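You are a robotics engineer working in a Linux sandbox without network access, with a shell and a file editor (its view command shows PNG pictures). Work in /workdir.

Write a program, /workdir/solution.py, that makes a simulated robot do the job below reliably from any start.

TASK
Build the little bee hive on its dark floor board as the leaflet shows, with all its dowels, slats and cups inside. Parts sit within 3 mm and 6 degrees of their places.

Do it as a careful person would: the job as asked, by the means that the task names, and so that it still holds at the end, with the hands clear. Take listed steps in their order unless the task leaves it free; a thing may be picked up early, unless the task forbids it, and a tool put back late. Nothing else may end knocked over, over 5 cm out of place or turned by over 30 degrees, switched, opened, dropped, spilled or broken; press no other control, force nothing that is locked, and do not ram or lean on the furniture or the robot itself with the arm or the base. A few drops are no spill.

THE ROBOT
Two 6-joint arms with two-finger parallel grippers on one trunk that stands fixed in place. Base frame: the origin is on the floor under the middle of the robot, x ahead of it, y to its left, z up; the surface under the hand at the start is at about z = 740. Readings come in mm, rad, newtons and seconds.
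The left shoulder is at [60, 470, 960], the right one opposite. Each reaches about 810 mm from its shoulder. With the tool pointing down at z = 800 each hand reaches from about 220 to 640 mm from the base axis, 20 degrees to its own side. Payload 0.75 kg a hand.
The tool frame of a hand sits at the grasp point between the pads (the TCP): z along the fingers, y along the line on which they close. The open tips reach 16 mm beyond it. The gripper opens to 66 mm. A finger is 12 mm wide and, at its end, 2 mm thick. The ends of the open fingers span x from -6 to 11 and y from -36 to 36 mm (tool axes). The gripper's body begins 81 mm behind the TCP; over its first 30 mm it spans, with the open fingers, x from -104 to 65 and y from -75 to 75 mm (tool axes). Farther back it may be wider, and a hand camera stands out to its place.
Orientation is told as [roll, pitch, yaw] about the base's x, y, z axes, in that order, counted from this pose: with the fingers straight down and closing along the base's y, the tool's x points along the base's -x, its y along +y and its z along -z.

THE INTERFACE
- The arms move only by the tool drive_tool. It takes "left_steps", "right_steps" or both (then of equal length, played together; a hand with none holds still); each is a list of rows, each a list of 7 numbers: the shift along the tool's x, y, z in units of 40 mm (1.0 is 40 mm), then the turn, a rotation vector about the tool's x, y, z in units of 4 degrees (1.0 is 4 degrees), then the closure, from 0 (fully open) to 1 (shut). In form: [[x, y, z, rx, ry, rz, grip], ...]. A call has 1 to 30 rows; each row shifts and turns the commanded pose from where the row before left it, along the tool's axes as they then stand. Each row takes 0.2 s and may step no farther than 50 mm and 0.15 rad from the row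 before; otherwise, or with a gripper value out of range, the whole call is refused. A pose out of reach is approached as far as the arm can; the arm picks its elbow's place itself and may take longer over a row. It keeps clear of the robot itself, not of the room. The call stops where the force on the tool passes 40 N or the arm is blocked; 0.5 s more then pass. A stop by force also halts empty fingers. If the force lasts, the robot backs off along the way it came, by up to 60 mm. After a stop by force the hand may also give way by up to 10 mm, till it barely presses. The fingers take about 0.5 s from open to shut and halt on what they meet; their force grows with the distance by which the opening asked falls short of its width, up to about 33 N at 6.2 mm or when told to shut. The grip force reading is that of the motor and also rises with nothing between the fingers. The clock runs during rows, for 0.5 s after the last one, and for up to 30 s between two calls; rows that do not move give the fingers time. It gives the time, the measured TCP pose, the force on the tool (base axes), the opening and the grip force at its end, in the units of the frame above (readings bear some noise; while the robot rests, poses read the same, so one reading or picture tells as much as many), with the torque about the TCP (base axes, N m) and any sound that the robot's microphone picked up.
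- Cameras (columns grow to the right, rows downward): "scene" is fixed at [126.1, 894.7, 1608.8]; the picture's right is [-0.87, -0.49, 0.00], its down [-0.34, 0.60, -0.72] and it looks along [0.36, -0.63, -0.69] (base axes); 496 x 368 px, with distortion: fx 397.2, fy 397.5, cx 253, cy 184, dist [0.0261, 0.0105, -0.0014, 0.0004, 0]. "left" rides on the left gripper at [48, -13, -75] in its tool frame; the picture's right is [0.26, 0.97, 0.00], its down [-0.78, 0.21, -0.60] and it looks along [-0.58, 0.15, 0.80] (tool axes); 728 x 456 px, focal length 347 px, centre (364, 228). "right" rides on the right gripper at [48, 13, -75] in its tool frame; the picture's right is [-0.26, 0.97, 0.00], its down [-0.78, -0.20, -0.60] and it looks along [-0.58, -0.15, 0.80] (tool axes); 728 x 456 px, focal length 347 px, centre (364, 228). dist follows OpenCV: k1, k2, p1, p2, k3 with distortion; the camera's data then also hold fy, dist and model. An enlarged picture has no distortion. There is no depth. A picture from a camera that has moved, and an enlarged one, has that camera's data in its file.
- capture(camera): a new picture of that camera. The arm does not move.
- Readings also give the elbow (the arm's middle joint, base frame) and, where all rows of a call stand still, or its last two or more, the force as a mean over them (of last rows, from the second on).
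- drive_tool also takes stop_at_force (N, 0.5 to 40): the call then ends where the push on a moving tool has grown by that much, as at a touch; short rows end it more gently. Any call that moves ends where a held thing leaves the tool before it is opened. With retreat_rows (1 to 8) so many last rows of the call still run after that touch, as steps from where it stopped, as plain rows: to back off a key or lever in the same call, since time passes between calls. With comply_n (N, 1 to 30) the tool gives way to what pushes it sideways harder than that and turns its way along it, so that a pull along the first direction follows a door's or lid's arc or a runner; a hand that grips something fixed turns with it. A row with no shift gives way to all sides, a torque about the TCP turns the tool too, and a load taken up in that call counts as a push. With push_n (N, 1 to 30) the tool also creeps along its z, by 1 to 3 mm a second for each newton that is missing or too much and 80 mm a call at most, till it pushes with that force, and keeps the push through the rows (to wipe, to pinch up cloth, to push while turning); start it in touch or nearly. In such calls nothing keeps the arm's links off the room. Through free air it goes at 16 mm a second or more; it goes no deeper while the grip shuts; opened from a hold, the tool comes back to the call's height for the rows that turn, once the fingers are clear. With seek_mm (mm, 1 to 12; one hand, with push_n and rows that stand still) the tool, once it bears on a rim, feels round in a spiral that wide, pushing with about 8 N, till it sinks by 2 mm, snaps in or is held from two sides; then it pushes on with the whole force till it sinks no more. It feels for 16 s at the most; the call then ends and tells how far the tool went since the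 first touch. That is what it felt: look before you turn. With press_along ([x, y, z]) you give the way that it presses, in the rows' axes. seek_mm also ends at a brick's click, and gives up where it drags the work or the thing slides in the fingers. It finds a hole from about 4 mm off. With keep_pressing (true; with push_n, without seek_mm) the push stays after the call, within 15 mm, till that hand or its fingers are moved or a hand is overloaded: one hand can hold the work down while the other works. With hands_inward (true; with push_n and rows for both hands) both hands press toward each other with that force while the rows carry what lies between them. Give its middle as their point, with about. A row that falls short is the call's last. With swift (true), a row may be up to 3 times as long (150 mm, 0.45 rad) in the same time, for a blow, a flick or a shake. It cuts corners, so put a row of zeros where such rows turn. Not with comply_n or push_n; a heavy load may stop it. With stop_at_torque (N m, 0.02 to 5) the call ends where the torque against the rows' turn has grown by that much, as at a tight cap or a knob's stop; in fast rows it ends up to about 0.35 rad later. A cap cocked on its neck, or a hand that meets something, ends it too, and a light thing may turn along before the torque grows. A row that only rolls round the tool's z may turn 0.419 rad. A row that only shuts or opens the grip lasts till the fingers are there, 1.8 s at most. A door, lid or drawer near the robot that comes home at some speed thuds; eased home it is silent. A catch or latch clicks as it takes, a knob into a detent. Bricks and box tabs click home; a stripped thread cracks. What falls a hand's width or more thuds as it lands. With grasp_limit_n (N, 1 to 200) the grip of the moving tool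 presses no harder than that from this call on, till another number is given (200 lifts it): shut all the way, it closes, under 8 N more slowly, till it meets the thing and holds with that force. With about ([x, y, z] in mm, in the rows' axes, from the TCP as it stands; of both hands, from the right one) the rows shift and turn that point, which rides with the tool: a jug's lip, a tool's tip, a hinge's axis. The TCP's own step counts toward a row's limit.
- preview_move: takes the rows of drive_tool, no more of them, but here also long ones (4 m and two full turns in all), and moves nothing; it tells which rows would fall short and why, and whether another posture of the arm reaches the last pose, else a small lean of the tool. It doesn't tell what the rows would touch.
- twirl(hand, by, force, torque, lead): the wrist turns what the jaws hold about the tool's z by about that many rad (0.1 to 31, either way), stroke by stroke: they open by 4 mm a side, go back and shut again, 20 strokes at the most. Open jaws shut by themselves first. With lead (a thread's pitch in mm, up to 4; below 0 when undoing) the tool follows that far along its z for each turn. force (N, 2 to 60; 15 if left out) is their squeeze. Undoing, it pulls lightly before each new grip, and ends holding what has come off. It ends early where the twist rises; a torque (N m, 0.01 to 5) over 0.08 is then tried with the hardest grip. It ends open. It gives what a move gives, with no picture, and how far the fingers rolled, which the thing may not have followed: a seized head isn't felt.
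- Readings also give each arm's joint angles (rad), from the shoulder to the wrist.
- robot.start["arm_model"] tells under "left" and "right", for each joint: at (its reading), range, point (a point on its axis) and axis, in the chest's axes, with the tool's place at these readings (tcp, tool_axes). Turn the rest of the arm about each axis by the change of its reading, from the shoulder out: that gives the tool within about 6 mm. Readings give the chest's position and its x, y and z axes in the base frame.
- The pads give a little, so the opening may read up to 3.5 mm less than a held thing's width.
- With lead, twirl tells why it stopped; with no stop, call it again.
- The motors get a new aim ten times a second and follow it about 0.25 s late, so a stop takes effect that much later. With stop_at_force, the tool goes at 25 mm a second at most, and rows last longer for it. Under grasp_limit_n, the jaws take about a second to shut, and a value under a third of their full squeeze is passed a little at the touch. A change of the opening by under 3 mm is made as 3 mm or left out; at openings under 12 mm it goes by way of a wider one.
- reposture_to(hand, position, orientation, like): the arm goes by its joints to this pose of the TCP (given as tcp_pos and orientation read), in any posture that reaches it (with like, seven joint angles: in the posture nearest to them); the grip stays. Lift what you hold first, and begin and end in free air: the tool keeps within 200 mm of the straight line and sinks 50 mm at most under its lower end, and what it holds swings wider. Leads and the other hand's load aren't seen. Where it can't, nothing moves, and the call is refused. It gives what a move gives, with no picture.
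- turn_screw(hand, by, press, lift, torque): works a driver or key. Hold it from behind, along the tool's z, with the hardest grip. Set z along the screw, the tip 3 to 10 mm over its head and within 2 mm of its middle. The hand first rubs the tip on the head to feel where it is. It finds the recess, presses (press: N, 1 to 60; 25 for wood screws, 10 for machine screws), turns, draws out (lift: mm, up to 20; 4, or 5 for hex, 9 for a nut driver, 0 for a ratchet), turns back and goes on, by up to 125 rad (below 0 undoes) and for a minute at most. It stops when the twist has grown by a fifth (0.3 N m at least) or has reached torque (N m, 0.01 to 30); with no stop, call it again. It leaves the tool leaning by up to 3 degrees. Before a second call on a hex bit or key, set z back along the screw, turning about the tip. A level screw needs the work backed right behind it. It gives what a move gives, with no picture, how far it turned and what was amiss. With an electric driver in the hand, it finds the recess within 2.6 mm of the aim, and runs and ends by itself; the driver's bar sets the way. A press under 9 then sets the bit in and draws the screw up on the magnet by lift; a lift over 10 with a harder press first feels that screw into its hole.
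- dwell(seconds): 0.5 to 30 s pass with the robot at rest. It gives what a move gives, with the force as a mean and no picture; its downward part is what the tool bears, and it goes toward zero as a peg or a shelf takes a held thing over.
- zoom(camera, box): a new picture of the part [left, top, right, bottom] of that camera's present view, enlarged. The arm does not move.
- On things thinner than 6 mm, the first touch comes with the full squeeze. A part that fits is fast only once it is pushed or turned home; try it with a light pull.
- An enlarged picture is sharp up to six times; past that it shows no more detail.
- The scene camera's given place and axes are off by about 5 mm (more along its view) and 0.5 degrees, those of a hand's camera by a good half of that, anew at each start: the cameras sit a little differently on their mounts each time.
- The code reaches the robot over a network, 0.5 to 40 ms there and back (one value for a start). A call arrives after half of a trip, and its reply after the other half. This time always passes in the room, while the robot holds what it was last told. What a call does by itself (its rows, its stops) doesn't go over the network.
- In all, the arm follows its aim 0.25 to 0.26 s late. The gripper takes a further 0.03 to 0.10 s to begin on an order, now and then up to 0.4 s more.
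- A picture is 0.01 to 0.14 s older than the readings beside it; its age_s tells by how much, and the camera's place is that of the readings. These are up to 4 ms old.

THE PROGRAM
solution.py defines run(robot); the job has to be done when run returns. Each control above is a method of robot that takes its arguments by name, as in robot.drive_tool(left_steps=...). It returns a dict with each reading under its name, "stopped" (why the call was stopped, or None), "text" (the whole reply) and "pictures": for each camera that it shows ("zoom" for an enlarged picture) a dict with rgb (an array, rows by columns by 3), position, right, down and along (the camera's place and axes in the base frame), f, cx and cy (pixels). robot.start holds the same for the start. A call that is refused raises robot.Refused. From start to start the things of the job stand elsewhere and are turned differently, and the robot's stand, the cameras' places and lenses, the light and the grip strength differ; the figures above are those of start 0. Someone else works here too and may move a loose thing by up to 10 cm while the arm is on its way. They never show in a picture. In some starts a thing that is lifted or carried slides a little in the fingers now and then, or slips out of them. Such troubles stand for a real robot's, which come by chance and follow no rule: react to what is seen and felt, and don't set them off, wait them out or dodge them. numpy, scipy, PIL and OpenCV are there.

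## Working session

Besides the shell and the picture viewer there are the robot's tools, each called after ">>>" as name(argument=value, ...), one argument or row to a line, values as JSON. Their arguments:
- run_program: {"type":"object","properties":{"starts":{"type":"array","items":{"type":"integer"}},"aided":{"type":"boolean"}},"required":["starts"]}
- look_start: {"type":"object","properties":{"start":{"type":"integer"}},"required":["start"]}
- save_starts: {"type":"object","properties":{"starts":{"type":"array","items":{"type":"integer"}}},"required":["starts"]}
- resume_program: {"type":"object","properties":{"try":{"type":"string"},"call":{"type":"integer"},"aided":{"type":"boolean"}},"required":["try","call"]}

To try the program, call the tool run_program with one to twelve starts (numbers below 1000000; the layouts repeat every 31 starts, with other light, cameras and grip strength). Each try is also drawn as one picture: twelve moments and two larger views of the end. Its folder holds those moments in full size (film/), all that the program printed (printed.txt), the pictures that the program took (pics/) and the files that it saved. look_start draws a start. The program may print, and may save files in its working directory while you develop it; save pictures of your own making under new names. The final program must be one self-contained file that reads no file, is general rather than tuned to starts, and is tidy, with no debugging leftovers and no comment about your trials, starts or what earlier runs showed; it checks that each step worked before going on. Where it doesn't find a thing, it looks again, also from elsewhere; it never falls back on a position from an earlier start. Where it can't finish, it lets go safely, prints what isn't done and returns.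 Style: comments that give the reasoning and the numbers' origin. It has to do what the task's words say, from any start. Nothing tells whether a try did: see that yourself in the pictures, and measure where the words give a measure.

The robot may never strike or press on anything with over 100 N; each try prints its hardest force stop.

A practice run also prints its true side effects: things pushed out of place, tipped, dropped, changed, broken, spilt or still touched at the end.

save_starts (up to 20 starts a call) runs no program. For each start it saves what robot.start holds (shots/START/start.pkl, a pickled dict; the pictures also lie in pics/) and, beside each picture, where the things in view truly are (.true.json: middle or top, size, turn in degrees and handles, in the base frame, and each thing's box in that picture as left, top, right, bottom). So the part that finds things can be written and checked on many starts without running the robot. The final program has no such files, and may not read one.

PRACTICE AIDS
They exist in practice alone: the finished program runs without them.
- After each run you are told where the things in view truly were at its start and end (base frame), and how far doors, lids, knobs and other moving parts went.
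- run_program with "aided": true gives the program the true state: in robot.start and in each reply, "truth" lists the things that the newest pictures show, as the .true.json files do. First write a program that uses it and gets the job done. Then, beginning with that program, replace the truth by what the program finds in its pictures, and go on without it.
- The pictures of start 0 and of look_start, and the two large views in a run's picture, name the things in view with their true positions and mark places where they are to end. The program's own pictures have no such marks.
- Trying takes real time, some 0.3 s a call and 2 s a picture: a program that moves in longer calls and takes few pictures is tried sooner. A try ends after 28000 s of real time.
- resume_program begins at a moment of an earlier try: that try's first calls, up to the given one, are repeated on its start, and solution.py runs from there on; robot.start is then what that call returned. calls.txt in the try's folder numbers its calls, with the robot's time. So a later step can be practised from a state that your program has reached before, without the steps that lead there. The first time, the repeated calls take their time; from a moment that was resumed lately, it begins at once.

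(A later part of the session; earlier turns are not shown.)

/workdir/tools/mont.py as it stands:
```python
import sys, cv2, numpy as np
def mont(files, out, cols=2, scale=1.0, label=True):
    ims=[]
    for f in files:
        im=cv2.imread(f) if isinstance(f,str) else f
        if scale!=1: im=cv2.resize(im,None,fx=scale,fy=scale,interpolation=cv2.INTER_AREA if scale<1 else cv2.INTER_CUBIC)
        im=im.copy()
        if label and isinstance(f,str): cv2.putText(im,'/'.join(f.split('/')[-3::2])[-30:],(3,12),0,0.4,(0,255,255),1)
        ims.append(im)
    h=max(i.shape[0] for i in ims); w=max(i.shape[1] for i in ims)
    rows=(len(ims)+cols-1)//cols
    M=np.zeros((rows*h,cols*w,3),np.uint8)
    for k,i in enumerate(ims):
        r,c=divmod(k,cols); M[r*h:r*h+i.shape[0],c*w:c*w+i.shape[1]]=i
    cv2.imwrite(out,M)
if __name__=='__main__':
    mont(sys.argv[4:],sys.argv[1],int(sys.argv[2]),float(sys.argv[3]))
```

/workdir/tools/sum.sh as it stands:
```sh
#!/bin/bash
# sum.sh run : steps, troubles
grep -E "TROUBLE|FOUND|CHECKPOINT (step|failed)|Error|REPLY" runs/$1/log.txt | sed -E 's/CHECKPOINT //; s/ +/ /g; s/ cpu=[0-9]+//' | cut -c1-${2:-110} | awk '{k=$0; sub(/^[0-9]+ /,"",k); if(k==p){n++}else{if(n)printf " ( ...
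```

>>> run_program(
  starts=[31,2,3,4,5,7,9,12,13,14,16,17],
  aided=true,
)

```text
start 31: the program ran to its end; ended at 960 s after 619 calls; force stops 0; side effects: none; picture: runs/020_start31/film.png
truly, at the start (base frame, mm): nest box middle [560.0, 358.0, 770.0], turned -83.0 degrees; brood box middle [562.0, 583.0, 765.0], turned 46.0 degrees; honey box middle [553.0, -85.0, 762.0], turned -94.0 degrees; hive lid middle [664.0, -291.0, 759.0], turned 109.0 degrees; hive dowel middle [295.0, 409.0, 755.0], turned 66.0 degrees; hive dowel middle [354.0, 120.0, 755.0], turned -124.0 degrees; hive dowel middle [282.0, 331.0, 755.0], turned 144.0 degrees; hive dowel middle [328.0, 192.0, 755.0], turned 146.0 degrees; hive dowel middle [673.0, 140.0, 755.0], turned 144.0 degrees; hive dowel middle [423.0, 298.0, 755.0], turned -6.0 degrees; entrance plate middle [350.0, 462.0, 765.0], turned 173.0 degrees; bamboo slat middle [368.0, -52.0, 756.0], turned -93.0 degrees; bamboo slat middle [366.0, -93.0, 756.0], turned -93.0 degrees; bamboo slat middle [364.0, -134.0, 756.0], turned -93.0 degrees; feeder cup middle [438.0, -220.0, 753.0], turned -124.0 degrees; feeder cup middle [343.0, -224.0, 753.0], turned 143.0 degrees
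truly, at the end (base frame, mm): nest box middle [494.0, 120.0, 800.0], turned -90.0 degrees; brood box middle [499.0, 120.0, 855.0], turned -90.0 degrees; honey box middle [499.0, 121.0, 902.0], turned -90.0 degrees; hive lid middle [499.0, 122.0, 939.0], turned 90.0 degrees; entrance plate middle [408.0, 121.0, 799.0], turned -91.0 degrees; vent bung middle [499.0, 122.0, 941.0], turned -99.0 degrees

start 2: the program ran to its end; ended at 1101 s after 704 calls; force stops 0; side effects: none; picture: runs/020_start2/film.png
truly, at the start (base frame, mm): nest box middle [562.0, 387.0, 770.0], turned -5.0 degrees; brood box middle [520.0, 643.0, 765.0], turned 94.0 degrees; honey box middle [582.0, -92.0, 762.0], turned -102.0 degrees; hive lid middle [625.0, -333.0, 759.0], turned -80.0 degrees; hive dowel middle [367.0, 570.0, 755.0], turned -20.0 degrees; hive dowel middle [300.0, 358.0, 755.0], turned 68.0 degrees; hive dowel middle [311.0, 469.0, 755.0], turned 119.0 degrees; hive dowel middle [365.0, 38.0, 755.0], turned 133.0 degrees; hive dowel middle [310.0, 135.0, 755.0], turned 134.0 degrees; hive dowel middle [379.0, 495.0, 755.0], turned 150.0 degrees; entrance plate middle [286.0, 255.0, 765.0], turned -141.0 degrees; bamboo slat middle [347.0, -70.0, 756.0], turned -71.0 degrees; bamboo slat middle [361.0, -109.0, 756.0], turned -71.0 degrees; bamboo slat middle [375.0, -148.0, 756.0], turned -71.0 degrees; feeder cup middle [335.0, -260.0, 753.0], turned -74.0 degrees; feeder cup middle [395.0, -256.0, 753.0], turned 86.0 degrees
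truly, at the end (base frame, mm): nest box middle [494.0, 121.0, 800.0], turned -90.0 degrees; brood box middle [499.0, 120.0, 855.0], turned -90.0 degrees; honey box middle [499.0, 121.0, 902.0], turned -91.0 degrees; hive lid middle [499.0, 122.0, 939.0], turned -91.0 degrees; entrance plate middle [408.0, 120.0, 799.0], turned -89.0 degrees; vent bung middle [500.0, 121.0, 941.0], turned 153.0 degrees

start 3: the program ran to its end; ended at 968 s after 615 calls; force stops 0; side effects: none; picture: runs/020_start3/film.png
truly, at the start (base frame, mm): nest box middle [611.0, 231.0, 770.0], turned -5.0 degrees; brood box middle [569.0, 453.0, 765.0], turned 158.0 degrees; honey box middle [582.0, -189.0, 762.0], turned -94.0 degrees; hive lid middle [626.0, -421.0, 759.0], turned -67.0 degrees; hive dowel middle [327.0, 342.0, 755.0], turned -167.0 degrees; hive dowel middle [357.0, 340.0, 755.0], turned 132.0 degrees; hive dowel middle [413.0, 98.0, 755.0], turned 21.0 degrees; hive dowel middle [425.0, 424.0, 755.0], turned 41.0 degrees; hive dowel middle [336.0, 261.0, 755.0], turned 129.0 degrees; hive dowel middle [311.0, -75.0, 755.0], turned 179.0 degrees; entrance plate middle [410.0, 353.0, 765.0], turned 0.0 degrees; bamboo slat middle [408.0, -149.0, 756.0], turned -105.0 degrees; bamboo slat middle [397.0, -188.0, 756.0], turned -105.0 degrees; bamboo slat middle [386.0, -228.0, 756.0], turned -105.0 degrees; feeder cup middle [461.0, -415.0, 753.0], turned 97.0 degrees; feeder cup middle [465.0, -319.0, 753.0], turned 55.0 degrees
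truly, at the end (base frame, mm): nest box middle [544.0, 20.0, 800.0], turned -90.0 degrees; brood box middle [547.0, 20.0, 855.0], turned -90.0 degrees; honey box middle [548.0, 22.0, 902.0], turned -90.0 degrees; hive lid middle [547.0, 23.0, 939.0], turned -90.0 degrees; entrance plate middle [458.0, 20.0, 799.0], turned -91.0 degrees; vent bung middle [548.0, 22.0, 941.0], turned 110.0 degrees

start 4: the program ran to its end; ended at 1003 s after 634 calls; force stops 0; side effects: none; picture: runs/020_start4/film.png
truly, at the start (base frame, mm): nest box middle [618.0, 181.0, 770.0], turned -85.0 degrees; brood box middle [561.0, 429.0, 765.0], turned 142.0 degrees; honey box middle [741.0, -234.0, 762.0], turned 6.0 degrees; hive lid middle [642.0, -491.0, 759.0], turned 154.0 degrees; hive dowel middle [356.0, 24.0, 755.0], turned 127.0 degrees; hive dowel middle [330.0, 270.0, 755.0], turned -101.0 degrees; hive dowel middle [361.0, 340.0, 755.0], turned -43.0 degrees; hive dowel middle [303.0, -25.0, 755.0], turned 118.0 degrees; hive dowel middle [504.0, 263.0, 755.0], turned 34.0 degrees; hive dowel middle [319.0, 441.0, 755.0], turned 2.0 degrees; entrance plate middle [370.0, -113.0, 765.0], turned 55.0 degrees; bamboo slat middle [419.0, -202.0, 756.0], turned -58.0 degrees; bamboo slat middle [441.0, -237.0, 756.0], turned -58.0 degrees; bamboo slat middle [463.0, -273.0, 756.0], turned -58.0 degrees; feeder cup middle [485.0, -353.0, 753.0], turned 126.0 degrees; feeder cup middle [306.0, -273.0, 753.0], turned -107.0 degrees
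truly, at the end (base frame, mm): nest box middle [543.0, -30.0, 800.0], turned -90.0 degrees; brood box middle [547.0, -30.0, 855.0], turned -90.0 degrees; honey box middle [546.0, -30.0, 902.0], turned -90.0 degrees; hive lid middle [546.0, -31.0, 939.0], turned -90.0 degrees; entrance plate middle [457.0, -30.0, 799.0], turned -90.0 degrees; vent bung middle [547.0, -31.0, 941.0], turned -45.0 degrees

start 5: the program ran to its end; ended at 972 s after 636 calls; force stops 0; side effects: none; picture: runs/020_start5/film.png
truly, at the start (base frame, mm): nest box middle [544.0, 314.0, 770.0], turned -84.0 degrees; brood box middle [482.0, 540.0, 765.0], turned 97.0 degrees; honey box middle [582.0, -154.0, 762.0], turned -63.0 degrees; hive lid middle [575.0, -394.0, 759.0], turned 41.0 degrees; hive dowel middle [296.0, 250.0, 755.0], turned -111.0 degrees; hive dowel middle [357.0, 153.0, 755.0], turned -26.0 degrees; hive dowel middle [322.0, 92.0, 755.0], turned -106.0 degrees; hive dowel middle [466.0, 200.0, 755.0], turned -75.0 degrees; hive dowel middle [288.0, 188.0, 755.0], turned -121.0 degrees; hive dowel middle [302.0, 136.0, 755.0], turned -135.0 degrees; entrance plate middle [324.0, 415.0, 765.0], turned -90.0 degrees; bamboo slat middle [357.0, -94.0, 756.0], turned -65.0 degrees; bamboo slat middle [374.0, -131.0, 756.0], turned -65.0 degrees; bamboo slat middle [392.0, -169.0, 756.0], turned -65.0 degrees; feeder cup middle [423.0, -294.0, 753.0], turned -117.0 degrees; feeder cup middle [348.0, -259.0, 753.0], turned -90.0 degrees
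truly, at the end (base frame, mm): nest box middle [495.0, 69.0, 800.0], turned -90.0 degrees; brood box middle [500.0, 70.0, 855.0], turned -91.0 degrees; honey box middle [500.0, 72.0, 902.0], turned -90.0 degrees; hive lid middle [499.0, 72.0, 939.0], turned 90.0 degrees; entrance plate middle [409.0, 70.0, 799.0], turned -90.0 degrees; vent bung middle [499.0, 72.0, 941.0], turned 82.0 degrees

start 7: the program ran to its end; ended at 1022 s after 649 calls; force stops 0; side effects: none; picture: runs/020_start7/film.png
truly, at the start (base frame, mm): nest box middle [635.0, 286.0, 770.0], turned 168.0 degrees; brood box middle [519.0, 529.0, 765.0], turned -149.0 degrees; honey box middle [593.0, -166.0, 762.0], turned -6.0 degrees; hive lid middle [567.0, -438.0, 759.0], turned 68.0 degrees; hive dowel middle [351.0, 323.0, 755.0], turned 85.0 degrees; hive dowel middle [345.0, 385.0, 755.0], turned -141.0 degrees; hive dowel middle [322.0, 526.0, 755.0], turned -135.0 degrees; hive dowel middle [408.0, 152.0, 755.0], turned 142.0 degrees; hive dowel middle [391.0, 53.0, 755.0], turned -105.0 degrees; hive dowel middle [503.0, 244.0, 755.0], turned 158.0 degrees; entrance plate middle [338.0, 68.0, 765.0], turned 53.0 degrees; bamboo slat middle [405.0, -79.0, 756.0], turned -90.0 degrees; bamboo slat middle [405.0, -120.0, 756.0], turned -90.0 degrees; bamboo slat middle [405.0, -162.0, 756.0], turned -90.0 degrees; feeder cup middle [420.0, -324.0, 753.0], turned 59.0 degrees; feeder cup middle [421.0, -261.0, 753.0], turned 94.0 degrees
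truly, at the end (base frame, mm): nest box middle [546.0, 71.0, 800.0], turned -90.0 degrees; brood box middle [550.0, 71.0, 855.0], turned -90.0 degrees; honey box middle [550.0, 72.0, 902.0], turned -90.0 degrees; hive lid middle [549.0, 73.0, 939.0], turned 90.0 degrees; vent bung middle [549.0, 73.0, 941.0], turned 133.0 degrees

start 9: the program ran to its end; ended at 474 s after 303 calls; force stops 0; side effects: hive slat1 is still touched; picture: runs/020_start9/film.png
truly, at the start (base frame, mm): nest box middle [601.0, 338.0, 770.0], turned -83.0 degrees; brood box middle [531.0, 589.0, 765.0], turned 35.0 degrees; honey box middle [596.0, -128.0, 762.0], turned -88.0 degrees; hive lid middle [584.0, -365.0, 759.0], turned 30.0 degrees; hive dowel middle [453.0, 438.0, 755.0], turned 34.0 degrees; hive dowel middle [301.0, 267.0, 755.0], turned 83.0 degrees; hive dowel middle [276.0, 384.0, 755.0], turned -75.0 degrees; hive dowel middle [301.0, 233.0, 755.0], turned -140.0 degrees; hive dowel middle [641.0, 104.0, 755.0], turned -52.0 degrees; entrance plate middle [283.0, 106.0, 765.0], turned 127.0 degrees; bamboo slat middle [326.0, -34.0, 756.0], turned -90.0 degrees; bamboo slat middle [326.0, -75.0, 756.0], turned -90.0 degrees; bamboo slat middle [327.0, -117.0, 756.0], turned -90.0 degrees; feeder cup middle [310.0, -176.0, 753.0], turned 71.0 degrees; feeder cup middle [345.0, -274.0, 753.0], turned -81.0 degrees; vent bung middle [354.0, 135.0, 754.0], turned -130.0 degrees
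truly, at the end (base frame, mm): nest box middle [495.0, 121.0, 800.0], turned -91.0 degrees; brood box middle [531.0, 589.0, 765.0], turned 35.0 degrees; honey box middle [596.0, -128.0, 762.0], turned -88.0 degrees; hive lid middle [584.0, -365.0, 759.0], turned 30.0 degrees; hive dowel middle [301.0, 267.0, 755.0], turned 83.0 degrees; hive dowel middle [276.0, 384.0, 755.0], turned -75.0 degrees; hive dowel middle [301.0, 233.0, 755.0], turned -140.0 degrees; hive dowel middle [288.0, 52.0, 755.0], turned -98.0 degrees; entrance plate middle [409.0, 122.0, 799.0], turned -91.0 degrees; bamboo slat middle [475.0, 157.0, 851.0], turned -91.0 degrees; bamboo slat middle [326.0, -75.0, 756.0], turned -90.0 degrees; bamboo slat middle [327.0, -117.0, 756.0], turned -90.0 degrees; feeder cup middle [310.0, -176.0, 753.0], turned 71.0 degrees; vent bung middle [354.0, 135.0, 754.0], turned -130.0 degrees; hive floor middle [493.0, 120.0, 755.0], turned -90.0 degrees; dowel block middle [365.0, 325.0, 749.0], turned -90.0 degrees

start 12: the program ran to its end; ended at 938 s after 599 calls; force stops 0; side effects: none; picture: runs/020_start12/film.png
truly, at the start (base frame, mm): nest box middle [540.0, 350.0, 770.0], turned -69.0 degrees; brood box middle [573.0, 601.0, 765.0], turned -31.0 degrees; honey box middle [560.0, -92.0, 762.0], turned -91.0 degrees; hive lid middle [528.0, -316.0, 759.0], turned -131.0 degrees; hive dowel middle [345.0, 164.0, 755.0], turned 116.0 degrees; hive dowel middle [384.0, 540.0, 755.0], turned 77.0 degrees; hive dowel middle [318.0, 114.0, 755.0], turned -87.0 degrees; hive dowel middle [273.0, 416.0, 755.0], turned 162.0 degrees; hive dowel middle [341.0, 448.0, 755.0], turned 26.0 degrees; hive dowel middle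 [268.0, 310.0, 755.0], turned 166.0 degrees; entrance plate middle [394.0, 497.0, 765.0], turned 164.0 degrees; bamboo slat middle [352.0, -47.0, 756.0], turned -67.0 degrees; bamboo slat middle [368.0, -85.0, 756.0], turned -67.0 degrees; bamboo slat middle [384.0, -123.0, 756.0], turned -67.0 degrees; feeder cup middle [288.0, -261.0, 753.0], turned -77.0 degrees; feeder cup middle [342.0, -223.0, 753.0], turned 14.0 degrees
truly, at the end (base frame, mm): nest box middle [494.0, 120.0, 800.0], turned -90.0 degrees; brood box middle [499.0, 121.0, 855.0], turned -90.0 degrees; honey box middle [499.0, 121.0, 902.0], turned -90.0 degrees; hive lid middle [499.0, 122.0, 939.0], turned -90.0 degrees; entrance plate middle [408.0, 120.0, 799.0], turned -90.0 degrees; vent bung middle [498.0, 122.0, 941.0], turned 38.0 degrees

start 13: the program ran to its end; ended at 865 s after 577 calls; force stops 0; side effects: none; picture: runs/020_start13/film.png
truly, at the start (base frame, mm): nest box middle [598.0, 237.0, 770.0], turned -87.0 degrees; brood box middle [498.0, 522.0, 765.0], turned 111.0 degrees; honey box middle [561.0, -207.0, 762.0], turned 77.0 degrees; hive lid middle [509.0, -465.0, 759.0], turned -135.0 degrees; hive dowel middle [342.0, 90.0, 755.0], turned 15.0 degrees; hive dowel middle [300.0, 66.0, 755.0], turned -102.0 degrees; hive dowel middle [357.0, 440.0, 755.0], turned -9.0 degrees; hive dowel middle [338.0, 395.0, 755.0], turned -101.0 degrees; hive dowel middle [358.0, -66.0, 755.0], turned 39.0 degrees; hive dowel middle [431.0, 372.0, 755.0], turned 85.0 degrees; entrance plate middle [286.0, 233.0, 765.0], turned -35.0 degrees; bamboo slat middle [350.0, -130.0, 756.0], turned -94.0 degrees; bamboo slat middle [347.0,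 -172.0, 756.0], turned -94.0 degrees; bamboo slat middle [344.0, -213.0, 756.0], turned -94.0 degrees; feeder cup middle [283.0, -370.0, 753.0], turned 88.0 degrees; feeder cup middle [345.0, 38.0, 753.0], turned -128.0 degrees
truly, at the end (base frame, mm): nest box middle [494.0, 18.0, 800.0], turned -90.0 degrees; brood box middle [499.0, 18.0, 855.0], turned -91.0 degrees; honey box middle [498.0, 20.0, 902.0], turned -91.0 degrees; hive lid middle [498.0, 20.0, 939.0], turned -91.0 degrees; vent bung middle [497.0, 20.0, 941.0], turned 132.0 degrees

start 14: the program ran to its end; ended at 1057 s after 664 calls; force stops 0; side effects: none; picture: runs/020_start14/film.png
truly, at the start (base frame, mm): nest box middle [612.0, 330.0, 770.0], turned -91.0 degrees; brood box middle [515.0, 593.0, 765.0], turned -66.0 degrees; honey box middle [676.0, -154.0, 762.0], turned -75.0 degrees; hive lid middle [552.0, -460.0, 759.0], turned -80.0 degrees; hive dowel middle [328.0, 76.0, 755.0], turned -25.0 degrees; hive dowel middle [569.0, 226.0, 755.0], turned -4.0 degrees; hive dowel middle [432.0, 431.0, 755.0], turned -55.0 degrees; hive dowel middle [507.0, 215.0, 755.0], turned 64.0 degrees; hive dowel middle [315.0, 447.0, 755.0], turned 170.0 degrees; hive dowel middle [417.0, 29.0, 755.0], turned 142.0 degrees; entrance plate middle [332.0, 320.0, 765.0], turned 47.0 degrees; bamboo slat middle [490.0, -134.0, 756.0], turned -104.0 degrees; bamboo slat middle [480.0, -174.0, 756.0], turned -104.0 degrees; bamboo slat middle [470.0, -214.0, 756.0], turned -104.0 degrees; feeder cup middle [330.0, -322.0, 753.0], turned 135.0 degrees; feeder cup middle [355.0, -267.0, 753.0], turned 0.0 degrees
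truly, at the end (base frame, mm): nest box middle [544.0, 69.0, 800.0], turned -90.0 degrees; brood box middle [548.0, 71.0, 855.0], turned -89.0 degrees; honey box middle [547.0, 73.0, 902.0], turned -89.0 degrees; hive lid middle [547.0, 73.0, 939.0], turned -89.0 degrees; entrance plate middle [458.0, 69.0, 799.0], turned -90.0 degrees; vent bung middle [548.0, 72.0, 941.0], turned 16.0 degrees

start 16: the program ran to its end; ended at 1098 s after 667 calls; force stops 0; side effects: none; picture: runs/020_start16/film.png
truly, at the start (base frame, mm): nest box middle [565.0, 316.0, 770.0], turned -1.0 degrees; brood box middle [579.0, 543.0, 765.0], turned 93.0 degrees; honey box middle [663.0, -145.0, 762.0], turned -8.0 degrees; hive lid middle [609.0, -380.0, 759.0], turned 126.0 degrees; hive dowel middle [327.0, 343.0, 755.0], turned -17.0 degrees; hive dowel middle [385.0, 133.0, 755.0], turned -13.0 degrees; hive dowel middle [342.0, 256.0, 755.0], turned -38.0 degrees; hive dowel middle [489.0, -57.0, 755.0], turned 126.0 degrees; hive dowel middle [309.0, 282.0, 755.0], turned 62.0 degrees; entrance plate middle [331.0, 200.0, 765.0], turned -147.0 degrees; bamboo slat middle [379.0, -105.0, 756.0], turned -89.0 degrees; bamboo slat middle [380.0, -147.0, 756.0], turned -89.0 degrees; bamboo slat middle [380.0, -188.0, 756.0], turned -89.0 degrees; feeder cup middle [505.0, -141.0, 753.0], turned -170.0 degrees; feeder cup middle [457.0, -290.0, 753.0], turned -163.0 degrees; vent bung middle [451.0, 422.0, 754.0], turned 151.0 degrees
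truly, at the end (base frame, mm): nest box middle [543.0, 69.0, 800.0], turned -90.0 degrees; brood box middle [548.0, 69.0, 855.0], turned -90.0 degrees; honey box middle [548.0, 71.0, 902.0], turned -90.0 degrees; hive lid middle [549.0, 70.0, 939.0], turned -90.0 degrees; entrance plate middle [457.0, 69.0, 799.0], turned -90.0 degrees; vent bung middle [549.0, 70.0, 941.0], turned 53.0 degrees

start 17: the program ran to its end; ended at 865 s after 559 calls; force stops 0; side effects: none; picture: runs/020_start17/film.png
truly, at the start (base frame, mm): nest box middle [566.0, 412.0, 770.0], turned 179.0 degrees; brood box middle [537.0, 670.0, 765.0], turned -158.0 degrees; honey box middle [547.0, -36.0, 762.0], turned -92.0 degrees; hive lid middle [579.0, -280.0, 759.0], turned 9.0 degrees; hive dowel middle [270.0, 387.0, 755.0], turned 166.0 degrees; hive dowel middle [331.0, 489.0, 755.0], turned -86.0 degrees; hive dowel middle [508.0, 293.0, 755.0], turned -156.0 degrees; hive dowel middle [656.0, 545.0, 755.0], turned -89.0 degrees; hive dowel middle [358.0, 571.0, 755.0], turned -118.0 degrees; hive dowel middle [287.0, 177.0, 755.0], turned -119.0 degrees; entrance plate middle [302.0, 314.0, 765.0], turned 117.0 degrees; bamboo slat middle [360.0, 8.0, 756.0], turned -80.0 degrees; bamboo slat middle [367.0, -33.0, 756.0], turned -80.0 degrees; bamboo slat middle [374.0, -74.0, 756.0], turned -80.0 degrees; feeder cup middle [343.0, 153.0, 753.0], turned 175.0 degrees; feeder cup middle [284.0, -158.0, 753.0], turned 158.0 degrees
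truly, at the end (base frame, mm): nest box middle [494.0, 168.0, 800.0], turned -91.0 degrees; brood box middle [499.0, 168.0, 855.0], turned -91.0 degrees; honey box middle [499.0, 170.0, 902.0], turned -90.0 degrees; hive lid middle [498.0, 171.0, 939.0], turned -90.0 degrees; entrance plate middle [409.0, 169.0, 799.0], turned -91.0 degrees; vent bung middle [498.0, 171.0, 941.0], turned 156.0 degrees
```

```bash
cd /workdir; for s in 31 2 3 4 5 7 9 12 13 14 16 17; do echo -n "S$s: "; tools/sum.sh 020_start$s 90 | sed -E 's/ \| ([0-9]+) step [0-9]+/ \1/g' | tr '\n' ';' ; echo; done; tail -22 runs/020_start9/log.txt | cut -c1-160
```

```text
S31:  92 116 158 183 207 231 276 303 330 357 382 408 437 479;483 TROUBLE something isn't where it was;490 FOUND cup [ -9.2 -70.6 0.0 0.1 0.0 42.4] 534 591 618;
S2:  93;113 TROUBLE the dowel isn't in the hand as it was taken (x2) 172 197 222 266 327 380 408 433 461 485 510;519 REPLY stopped in row 4 (right hand): the held thing left the tool; the commanded pose ;519 TROUBLE the right arm was stopped: stopped in row 4 (right hand): the held thing left  554 598 643 677 703;
S3:  98 125 160 193 240 273 305 330 355 388 412 438 465 510 556 587 614;
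S4:  92 118 146 174 228 278 320 345 371 415 441 465 524 552 576 607 633;
S5:  94 118 155 180 223 268 322 346 370 405 429 454 492 534 579 609 635;
S7:  92 116 156 206 230 274 322 346 371 403 428 454 501 546 592 622 648;
S9: ;70 TROUBLE something isn't where it was 98;110 TROUBLE something isn't where it was;138 FOUND cup [ 14.9 -97.1 0.0 0.0 -0.0 157.8];140 TROUBLE something isn't where it was;157 FOUND bung [-15.9 0.9 0.1 -0.0 -0.0 107.4];159 TROUBLE something isn't where it was (x2) 202 228;230 TROUBLE something isn't where it was;236 FOUND honey [-20.3 -0.2 -0.0 0.0 0.0 -0.2];238 TROUBLE something isn't where it was 267;302 TROUBLE the slat isn't in the hand as it was taken;303 TROUBLE there is no room to set the slat down (x11);303 failed;
S12:  94 118 151 176 200 254 298 323 348 374 399 425 454 497 541 572 598;
S13:  95 122 162 195 242 267 291 318 344 372 399 427 472 498 524 550 576;
S14:  100 124 159 194 242 287 321 349 374 399 424 448 498;502 TROUBLE something isn't where it was;509 FOUND cup [ 58.3 -63.1 -0.1 -0.0 -0.0 33.9] 552 606 636 663;
S16:  96 122 147 172 216 264 289 315 341 367 393 419 468 521 568 639 666;
S17: ;70 TROUBLE something isn't where it was;76 FOUND nest [-19.2 64.3 0.1 0.0 0.2 -1.4] 100 125 152 178 202 226 270 295 319 353 377 402 428 453 477 533 558;
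302   refit slat 38/43
302 TROUBLE the slat isn't in the hand as it was taken
303 TROUBLE there is no room to set the slat down
303 TROUBLE there is no room to set the slat down
303 TROUBLE there is no room to set the slat down
303 TROUBLE there is no room to set the slat down
303 TROUBLE there is no room to set the slat down
303 TROUBLE there is no room to set the slat down
303 TROUBLE there is no room to set the slat down
303 TROUBLE there is no room to set the slat down
303 TROUBLE there is no room to set the slat down
303 TROUBLE there is no room to set the slat down
303 TROUBLE there is no room to set the slat down
303 Traceback (most recent call last):
  File "solution.py", line 10, in run
    w.put_in(*step)
    ~~~~~~~~^^^^^^^
  File "/workdir/tools/hive.py", line 1918, in put_in
    raise Trouble("the %s isn't in its place" % kind)
hive.Trouble: the slat isn't in its place

303 CHECKPOINT failed t=474 cpu=47
```

```bash
cd /workdir; awk '$1+0>=104 && $1+0<=150' runs/020_start2/log.txt | grep -v -E 'CHECKPOINT|near' | cut -c1-150 | head -44; echo ...; awk '$1+0>=510 && $1+0<=545' runs/020_start2/log.txt | grep -v -E 'CHECKPOINT|near' | cut -c1-170 | head -30
```

```text
105 travel left 42 [-0.1  0.1 -2.0  0.1  0.0 -0.1]
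106   see over ne85/57 ho59/23 fl97/91 tr100/14 do67/42
106    slid [ 0.3 -0.0 -0.4  0.1  0.1 -0.0]
106  ways [30.0]
109   see rim ne90/43 ho56/14 fl93/74 tr100/18 do88/45
109    slid [ 0.2 -0.0 -0.3  0.1  0.2 -0.0]
109  rim [-0.9 -0.9 -0.7 -0.4  0.1 -0.3] F [ 0.8 -0.6  1.0] h 15.7
110  swept [-1.5  1.3 11.7 -0.1  0.1  0.5] F [ 1.3 -1.6  3.0] h 11.7
111  in [-1.8  0.9  7.4  0.0  0.2  0.3] F [-1.0 -2.2  1.9] h 7.4
113   see home ne88/30 fl96/49 tr98/27 do51/16
113   refit dowel 33/7
113 TROUBLE the dowel isn't in the hand as it was taken
115 travel left 9 [ 0.4  0.4 -0.2 -0.1 -0.3 -0.0]
116   see over ne86/48 fl98/96 tr50/51 bu68/77 do90/40
116    slid [-0.0  0.0 -0.2  0.1 -1.3 -0.0]
118  set [-0.0  0.7  0.3 -0.2 -0.2  0.2] [0.0 0.1 8.0]
121 LEG dowel left True tilt 28 [463.0 252.4 740.0] [453.5 191.1 756.6]
122 travel left 8 [ 0.1 -0.1  0.1 -0.2  0.3  0.1]
123   see hover ne79/145 br93/9 fl97/67 tr84/255 bu85/30 do74/90 do72/29
127   see down ne67/201 fl96/64 tr87/156 do83/127
127  down [-0.9  0.0 -1.5  0.3  0.3 -0.0] [-0.7  0.7  1.7]
128  gap 8.6 [-0.3 -0.6 -2.1  0.1  0.2 -0.2]
130   see lifted ne68/9 fl97/70 tr86/208 bu82/19 do87/64
130    slid [-0.1 -0.1 -0.7  0.2  0.2 -0.1]
131 travel left 11 [-1.6  1.0  0.9 -0.1 -0.0  0.2]
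132   see over ne88/60 fl97/103 tr100/23 bu77/45 do64/64
132    slid [ 0.2 -0.0 -0.2 -0.1  0.2  0.0]
132  ways [30.0]
135   see rim ne90/45 fl95/96 tr94/33 bu74/32 do77/65
135    slid [ 0.1 -0.0 -0.1 -0.0 -0.0  0.0]
135  rim [ 0.3 -0.1 -0.6 -0.1  0.1  0.2] F [0.0 0.6 0.0] h 15.7
136  swept [-1.5  0.1 10.3 -0.0  0.2  0.0] F [0.7 1.6 2.6] h 10.3
137  in [-1.4 -0.0  8.3  0.1  0.3 -0.1] F [ 1.3 -0.5  2.8] h 8.4
139   see home ne85/30 fl93/82 tr96/33 bu72/25 do30/12
139   refit dowel 45/25
139 TROUBLE the dowel isn't in the hand as it was taken
141 travel left 11 [-0.4 -0.5 -0.9 -0.1  0.2  0.1]
142   see over ne79/8 fl97/77 tr88/202 bu89/12 do86/65
142    slid [-0.0 -0.0 -0.2 -0.0 -0.7  0.0]
144  set [-0.1  0.1  0.5  0.1 -0.1  0.0] [0.7 0.3 4.7]
147 LEG dowel left True tilt 28 [463.0 251.8 740.0] [453.5 190.9 756.6]
148 travel left 3 [-2.0 -0.2 -0.5  0.5  0.2 -0.5]
149   see hover ne82/133 br96/7 fl98/67 tr89/263 bu81/32 do70/89 do72/32
...
510   see check ne88/52 br82/187 sl94/14
510   refit dowel 60/61
510  as left 0.60 [-0.2  0.2 -0.0 -3.4  4.9 -0.1] F [-0.3 -0.3  1.2] h 0.5
510   refit dowel 64/62
510  as seated 0.64 [-0.1  0.1 -0.1  0.5  0.7 -0.0] F [-0.3 -0.3  1.2] h 0.0
510 LEG honey right True tilt 41 [580.3 -91.6 740.1] [497.6 120.4 880.1]
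511 travel left 19 [0.1 0.6 0.7 0.2 0.2 0.3]
512 travel right 22 [-2.8 -0.1 -1.3 -0.2  0.2 -0.0]
513   see hover ne87/77 br94/61 ho88/303 fl93/130 tr83/11
517   see down ne91/38 br97/75 ho88/256 fl98/47
517  down [ 1.5 -0.0 -0.1  0.1 -0.0 -0.0] [-3.9 -2.7  2.1]
518  gap 19.6 [ 1.5  0.5 -0.1  0.1 -0.1  0.0]
519    REPLY stopped in row 4 (right hand): the held thing left the tool; the commanded pose is now the measured one right joints allow a turn about the tool's z of: [4.5
519 TROUBLE the right arm was stopped: stopped in row 4 (right hand): the held thing left the tool; the commanded pose is now the measured one
523 travel right 9 [-2.3 -2.5 -5.7 -0.4  1.0 -0.5]
524   see search ne88/31 li87/84 br83/68 ho90/252 fl92/56 re70/24
524 LEG honey right True tilt 41 [581.5 -90.8 740.0] [497.9 121.2 880.0]
525 travel right 7 [-3.0  0.0 -0.1 -0.0  0.1  0.7]
526   see hover ne88/75 br95/62 ho90/296 fl95/132 tr86/10
530   see down ne91/40 br97/72 ho88/238 fl98/53
530  down [-1.3  0.5 -0.9  0.1  0.1  0.2] [-3.4 -1.9  2.1]
531  gap 19.6 [-0.5  1.1 -0.7  0.1 -0.0  0.4]
533   see lifted ne92/84 br97/88 ho87/205 fl96/116
533    slid [ 0.2  0.1 -0.0 -0.1 -0.2  0.4]
534 travel right 18 [-3.7 -0.2 -3.5 -0.5  0.1  0.1]
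535   see over ne73/11 br59/18 ho84/206 tr91/167
535    slid [ 0.1 -0.0  0.2 -0.1  0.0  0.0]
535  ways [20.2]
538   see rim ne88/19 br87/61 ho86/211 tr89/180
538    slid [ 0.1  0.0 -0.0 -0.2 -0.7 -0.0]
```

```bash
cd /workdir; cat > tools/pics.py <<'E'
import sys,glob; sys.path.insert(0,'/workdir/tools')
from mont import *
run=sys.argv[1]; cols=int(sys.argv[2]); scale=float(sys.argv[3]); fs=[]
for a in sys.argv[4:]:
    r,a=a.split(':') if ':' in a else (run,a)
    lo,hi=(a.split('-')+[a])[:2]
    fs+=[f for f in sorted(glob.glob('/workdir/runs/%s/see/*.jpg'%r)) if int(lo)<=int(f[-8:-4])<=int(hi)]
mont(fs,'/workdir/view/a.png',cols,scale,False); print([f[-8:-4] for f in fs])
E
python3 tools/pics.py 020_start2 3 0.62 107-134 516-524
```

```text
['0109', '0113', '0116', '0123', '0127', '0130', '0132', '0517', '0524']
```

View /workdir/view/a.png

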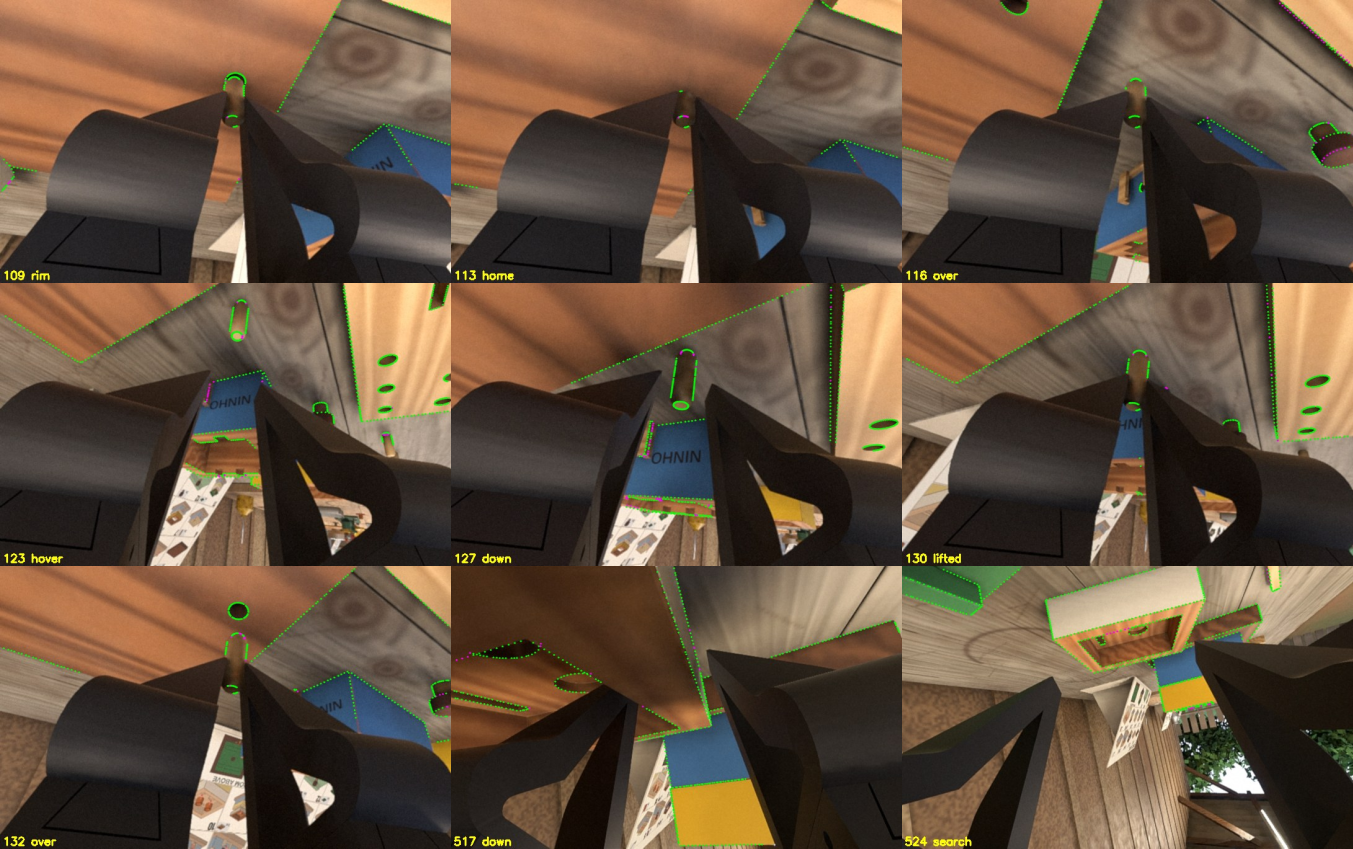

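```bash
cd /workdir; grep -E '  see|TROUBLE|FOUND|refit|LEG|PARTS' runs/020_start9/log.txt | cut -c1-130 | awk '$1<=165 || $1>=228' | head -64; python3 tools/pics.py 020_start9 3 0.62 70 110 140 159 230 238 288-302
```

```text
68 PARTS nest lid brood honey floor tray leaflet slat slat slat rest plate cup bung dowel dowel dowel dowel dowel
68 LEG dowel left True tilt 35 [624.2  99.2 740.0] [454.8  47.4 756.7]
70   see hover ho71/102 fl20/70 do74/95
70   see hover ho71/102 fl40/114 do74/95
70 TROUBLE something isn't where it was
73   see search ne69/254 br79/140 ho53/200 fl36/178 tr93/145 bu24/10 do74/54 do71/14
73   see search ne69/253 br80/138 ho48/202 fl90/174 tr93/144 bu25/10 do74/54 do75/19
73 LEG dowel left True tilt 35 [623.6 100.1 740.0] [437.4  48.0 756.6]
75   see hover ho73/85 fl99/8 do75/95
79   see down ho96/17 fl99/105 do84/127
82   see lifted ho65/109 fl89/12 do84/95
84   see over ne86/77 ho44/192 fl97/124 do85/95
87   see rim ne78/61 ho43/163 fl97/105 do84/96
92   see home ne55/47 ho33/124 fl92/75 do92/46
98   see check ne76/40 ho43/121 fl92/114 sl14/37 sl10/21
98   refit dowel 89/63
98   refit dowel 89/64
101   see search li30/118 ho43/241 fl95/56
104   see search li58/148 ho66/218 fl90/13
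107   see search ho49/55 fl97/123 sl73/73 sl75/93 sl69/81 re19/55 cu25/33 bu36/9 do88/36
107 LEG dowel left True tilt 10 [438.9 436.3 740.0] [438.5 188.0 756.6]
110   see hover br89/123 tr94/258 do73/62 do81/80
110 TROUBLE something isn't where it was
113   see search ne65/224 fl89/172 tr88/18 sl28/69 sl23/66 sl30/66 re16/119 pl35/167 cu13/60 bu38/33 do71/22
116   see search li34/67 ho53/231 sl75/85 sl71/110 sl73/95 re19/99 cu12/43
119   see search ne67/54 ho43/139 fl92/141 sl74/84 sl73/102 sl83/90 re28/135 cu7/95 bu14/68
122   see search ne94/7 ho49/149 fl96/114 tr94/217 sl76/70 sl53/99 sl58/61 re20/96 pl95/108 cu10/73 bu16/30 do83/25 do90/51 do88/2
125   see search ho29/16 fl97/48 sl72/72 sl68/85 sl72/78 re25/67 pl82/114 cu16/39 bu15/47
128   see search li87/49 sl72/112 sl67/164 sl69/135 re17/121 cu32/23
131   see search li56/188 ho36/49 fl97/24 sl74/117 sl65/67 sl76/99 re12/106 cu10/58
134   see search li58/232 ho45/110 sl62/120 sl59/57 cu14/58
138   see search ne74/39 fl94/130 sl22/61 sl23/71 sl30/65 cu10/57 do78/23
138 FOUND cup [ 14.9 -97.1   0.0   0.0  -0.0 157.8]
138 LEG dowel left True tilt 10 [438.9 436.3 740.0] [439.3 187.8 756.7]
140   see hover br91/125 tr93/259 do77/60 do81/80
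140 TROUBLE something isn't where it was
144   see search ho50/86 fl94/101 sl76/94 sl69/79 sl76/97 cu81/36 do89/60
147   see search ho47/58 fl97/123 sl71/74 sl76/92 sl69/81 bu33/7 do88/35
150   see search ho46/56 fl94/113 sl74/81 sl77/94 sl74/94 do88/45
153   see search ne76/108 fl92/89 tr94/298 pl68/91 bu32/43 do74/71 do81/19 do75/54
157   see search li71/76 br80/155 ho46/101 fl92/151 tr83/260 sl63/40 sl69/48 sl61/45 pl63/91 bu28/47 do77/40 do33/63 do66/22 do40/
157 FOUND bung [-15.9   0.9   0.1  -0.0  -0.0 107.4]
157 LEG dowel left True tilt 10 [439.0 436.5 740.0] [439.3 187.8 756.7]
159   see hover br89/127 tr94/259 do84/60 do85/79
159 TROUBLE something isn't where it was
162   see search ho50/115 fl65/140 tr17/192 sl20/27 pl4/85 bu4/45 do6/48 do4/50 do67/23 do6/51
228   see check ho57/82 fl96/84 sl55/19
228   refit nest 89/573
228   refit nest 89/572
228 LEG plate left True tilt 0 [260.1 100.7 740.0] [399.9 118.4 790.9]
230   see hover ne84/84 ho23/45 fl95/118 tr93/51 sl54/34 sl26/19 pl85/135 bu84/53
230 TROUBLE something isn't where it was
233   see search li50/152 ho54/286 sl13/49
236   see search ne82/95 li63/155 ho47/255 fl93/34
236 FOUND honey [-20.3  -0.2  -0.0   0.0   0.0  -0.2]
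236 LEG plate left True tilt 0 [260.0 100.6 740.0] [400.7 118.3 790.9]
238   see hover ne85/75 ho84/67 fl96/115 tr94/52 sl51/36 sl30/21 pl86/134 bu87/54
238 TROUBLE something isn't where it was
241   see search ne81/140 ho93/35 fl99/102 sl75/84 sl80/97 sl73/97
241 LEG plate left True tilt 0 [259.9 100.7 740.0] [401.0 118.3 790.8]
243   see hover ne86/85 ho86/81 fl95/119 tr94/52 sl49/33 sl21/18 pl87/135 bu88/54
247   see down ne92/6 ho70/7 fl90/69 sl56/41 sl22/21 pl89/185 bu78/57
250   see lifted ne93/45 fl94/78 tr93/20 pl91/96 bu86/66
253   see over ne78/342 fl99/19 tr73/6 pl90/99 bu91/47
['0070', '0110', '0140', '0159', '0230', '0238', '0289', '0293', '0297', '0302']
```

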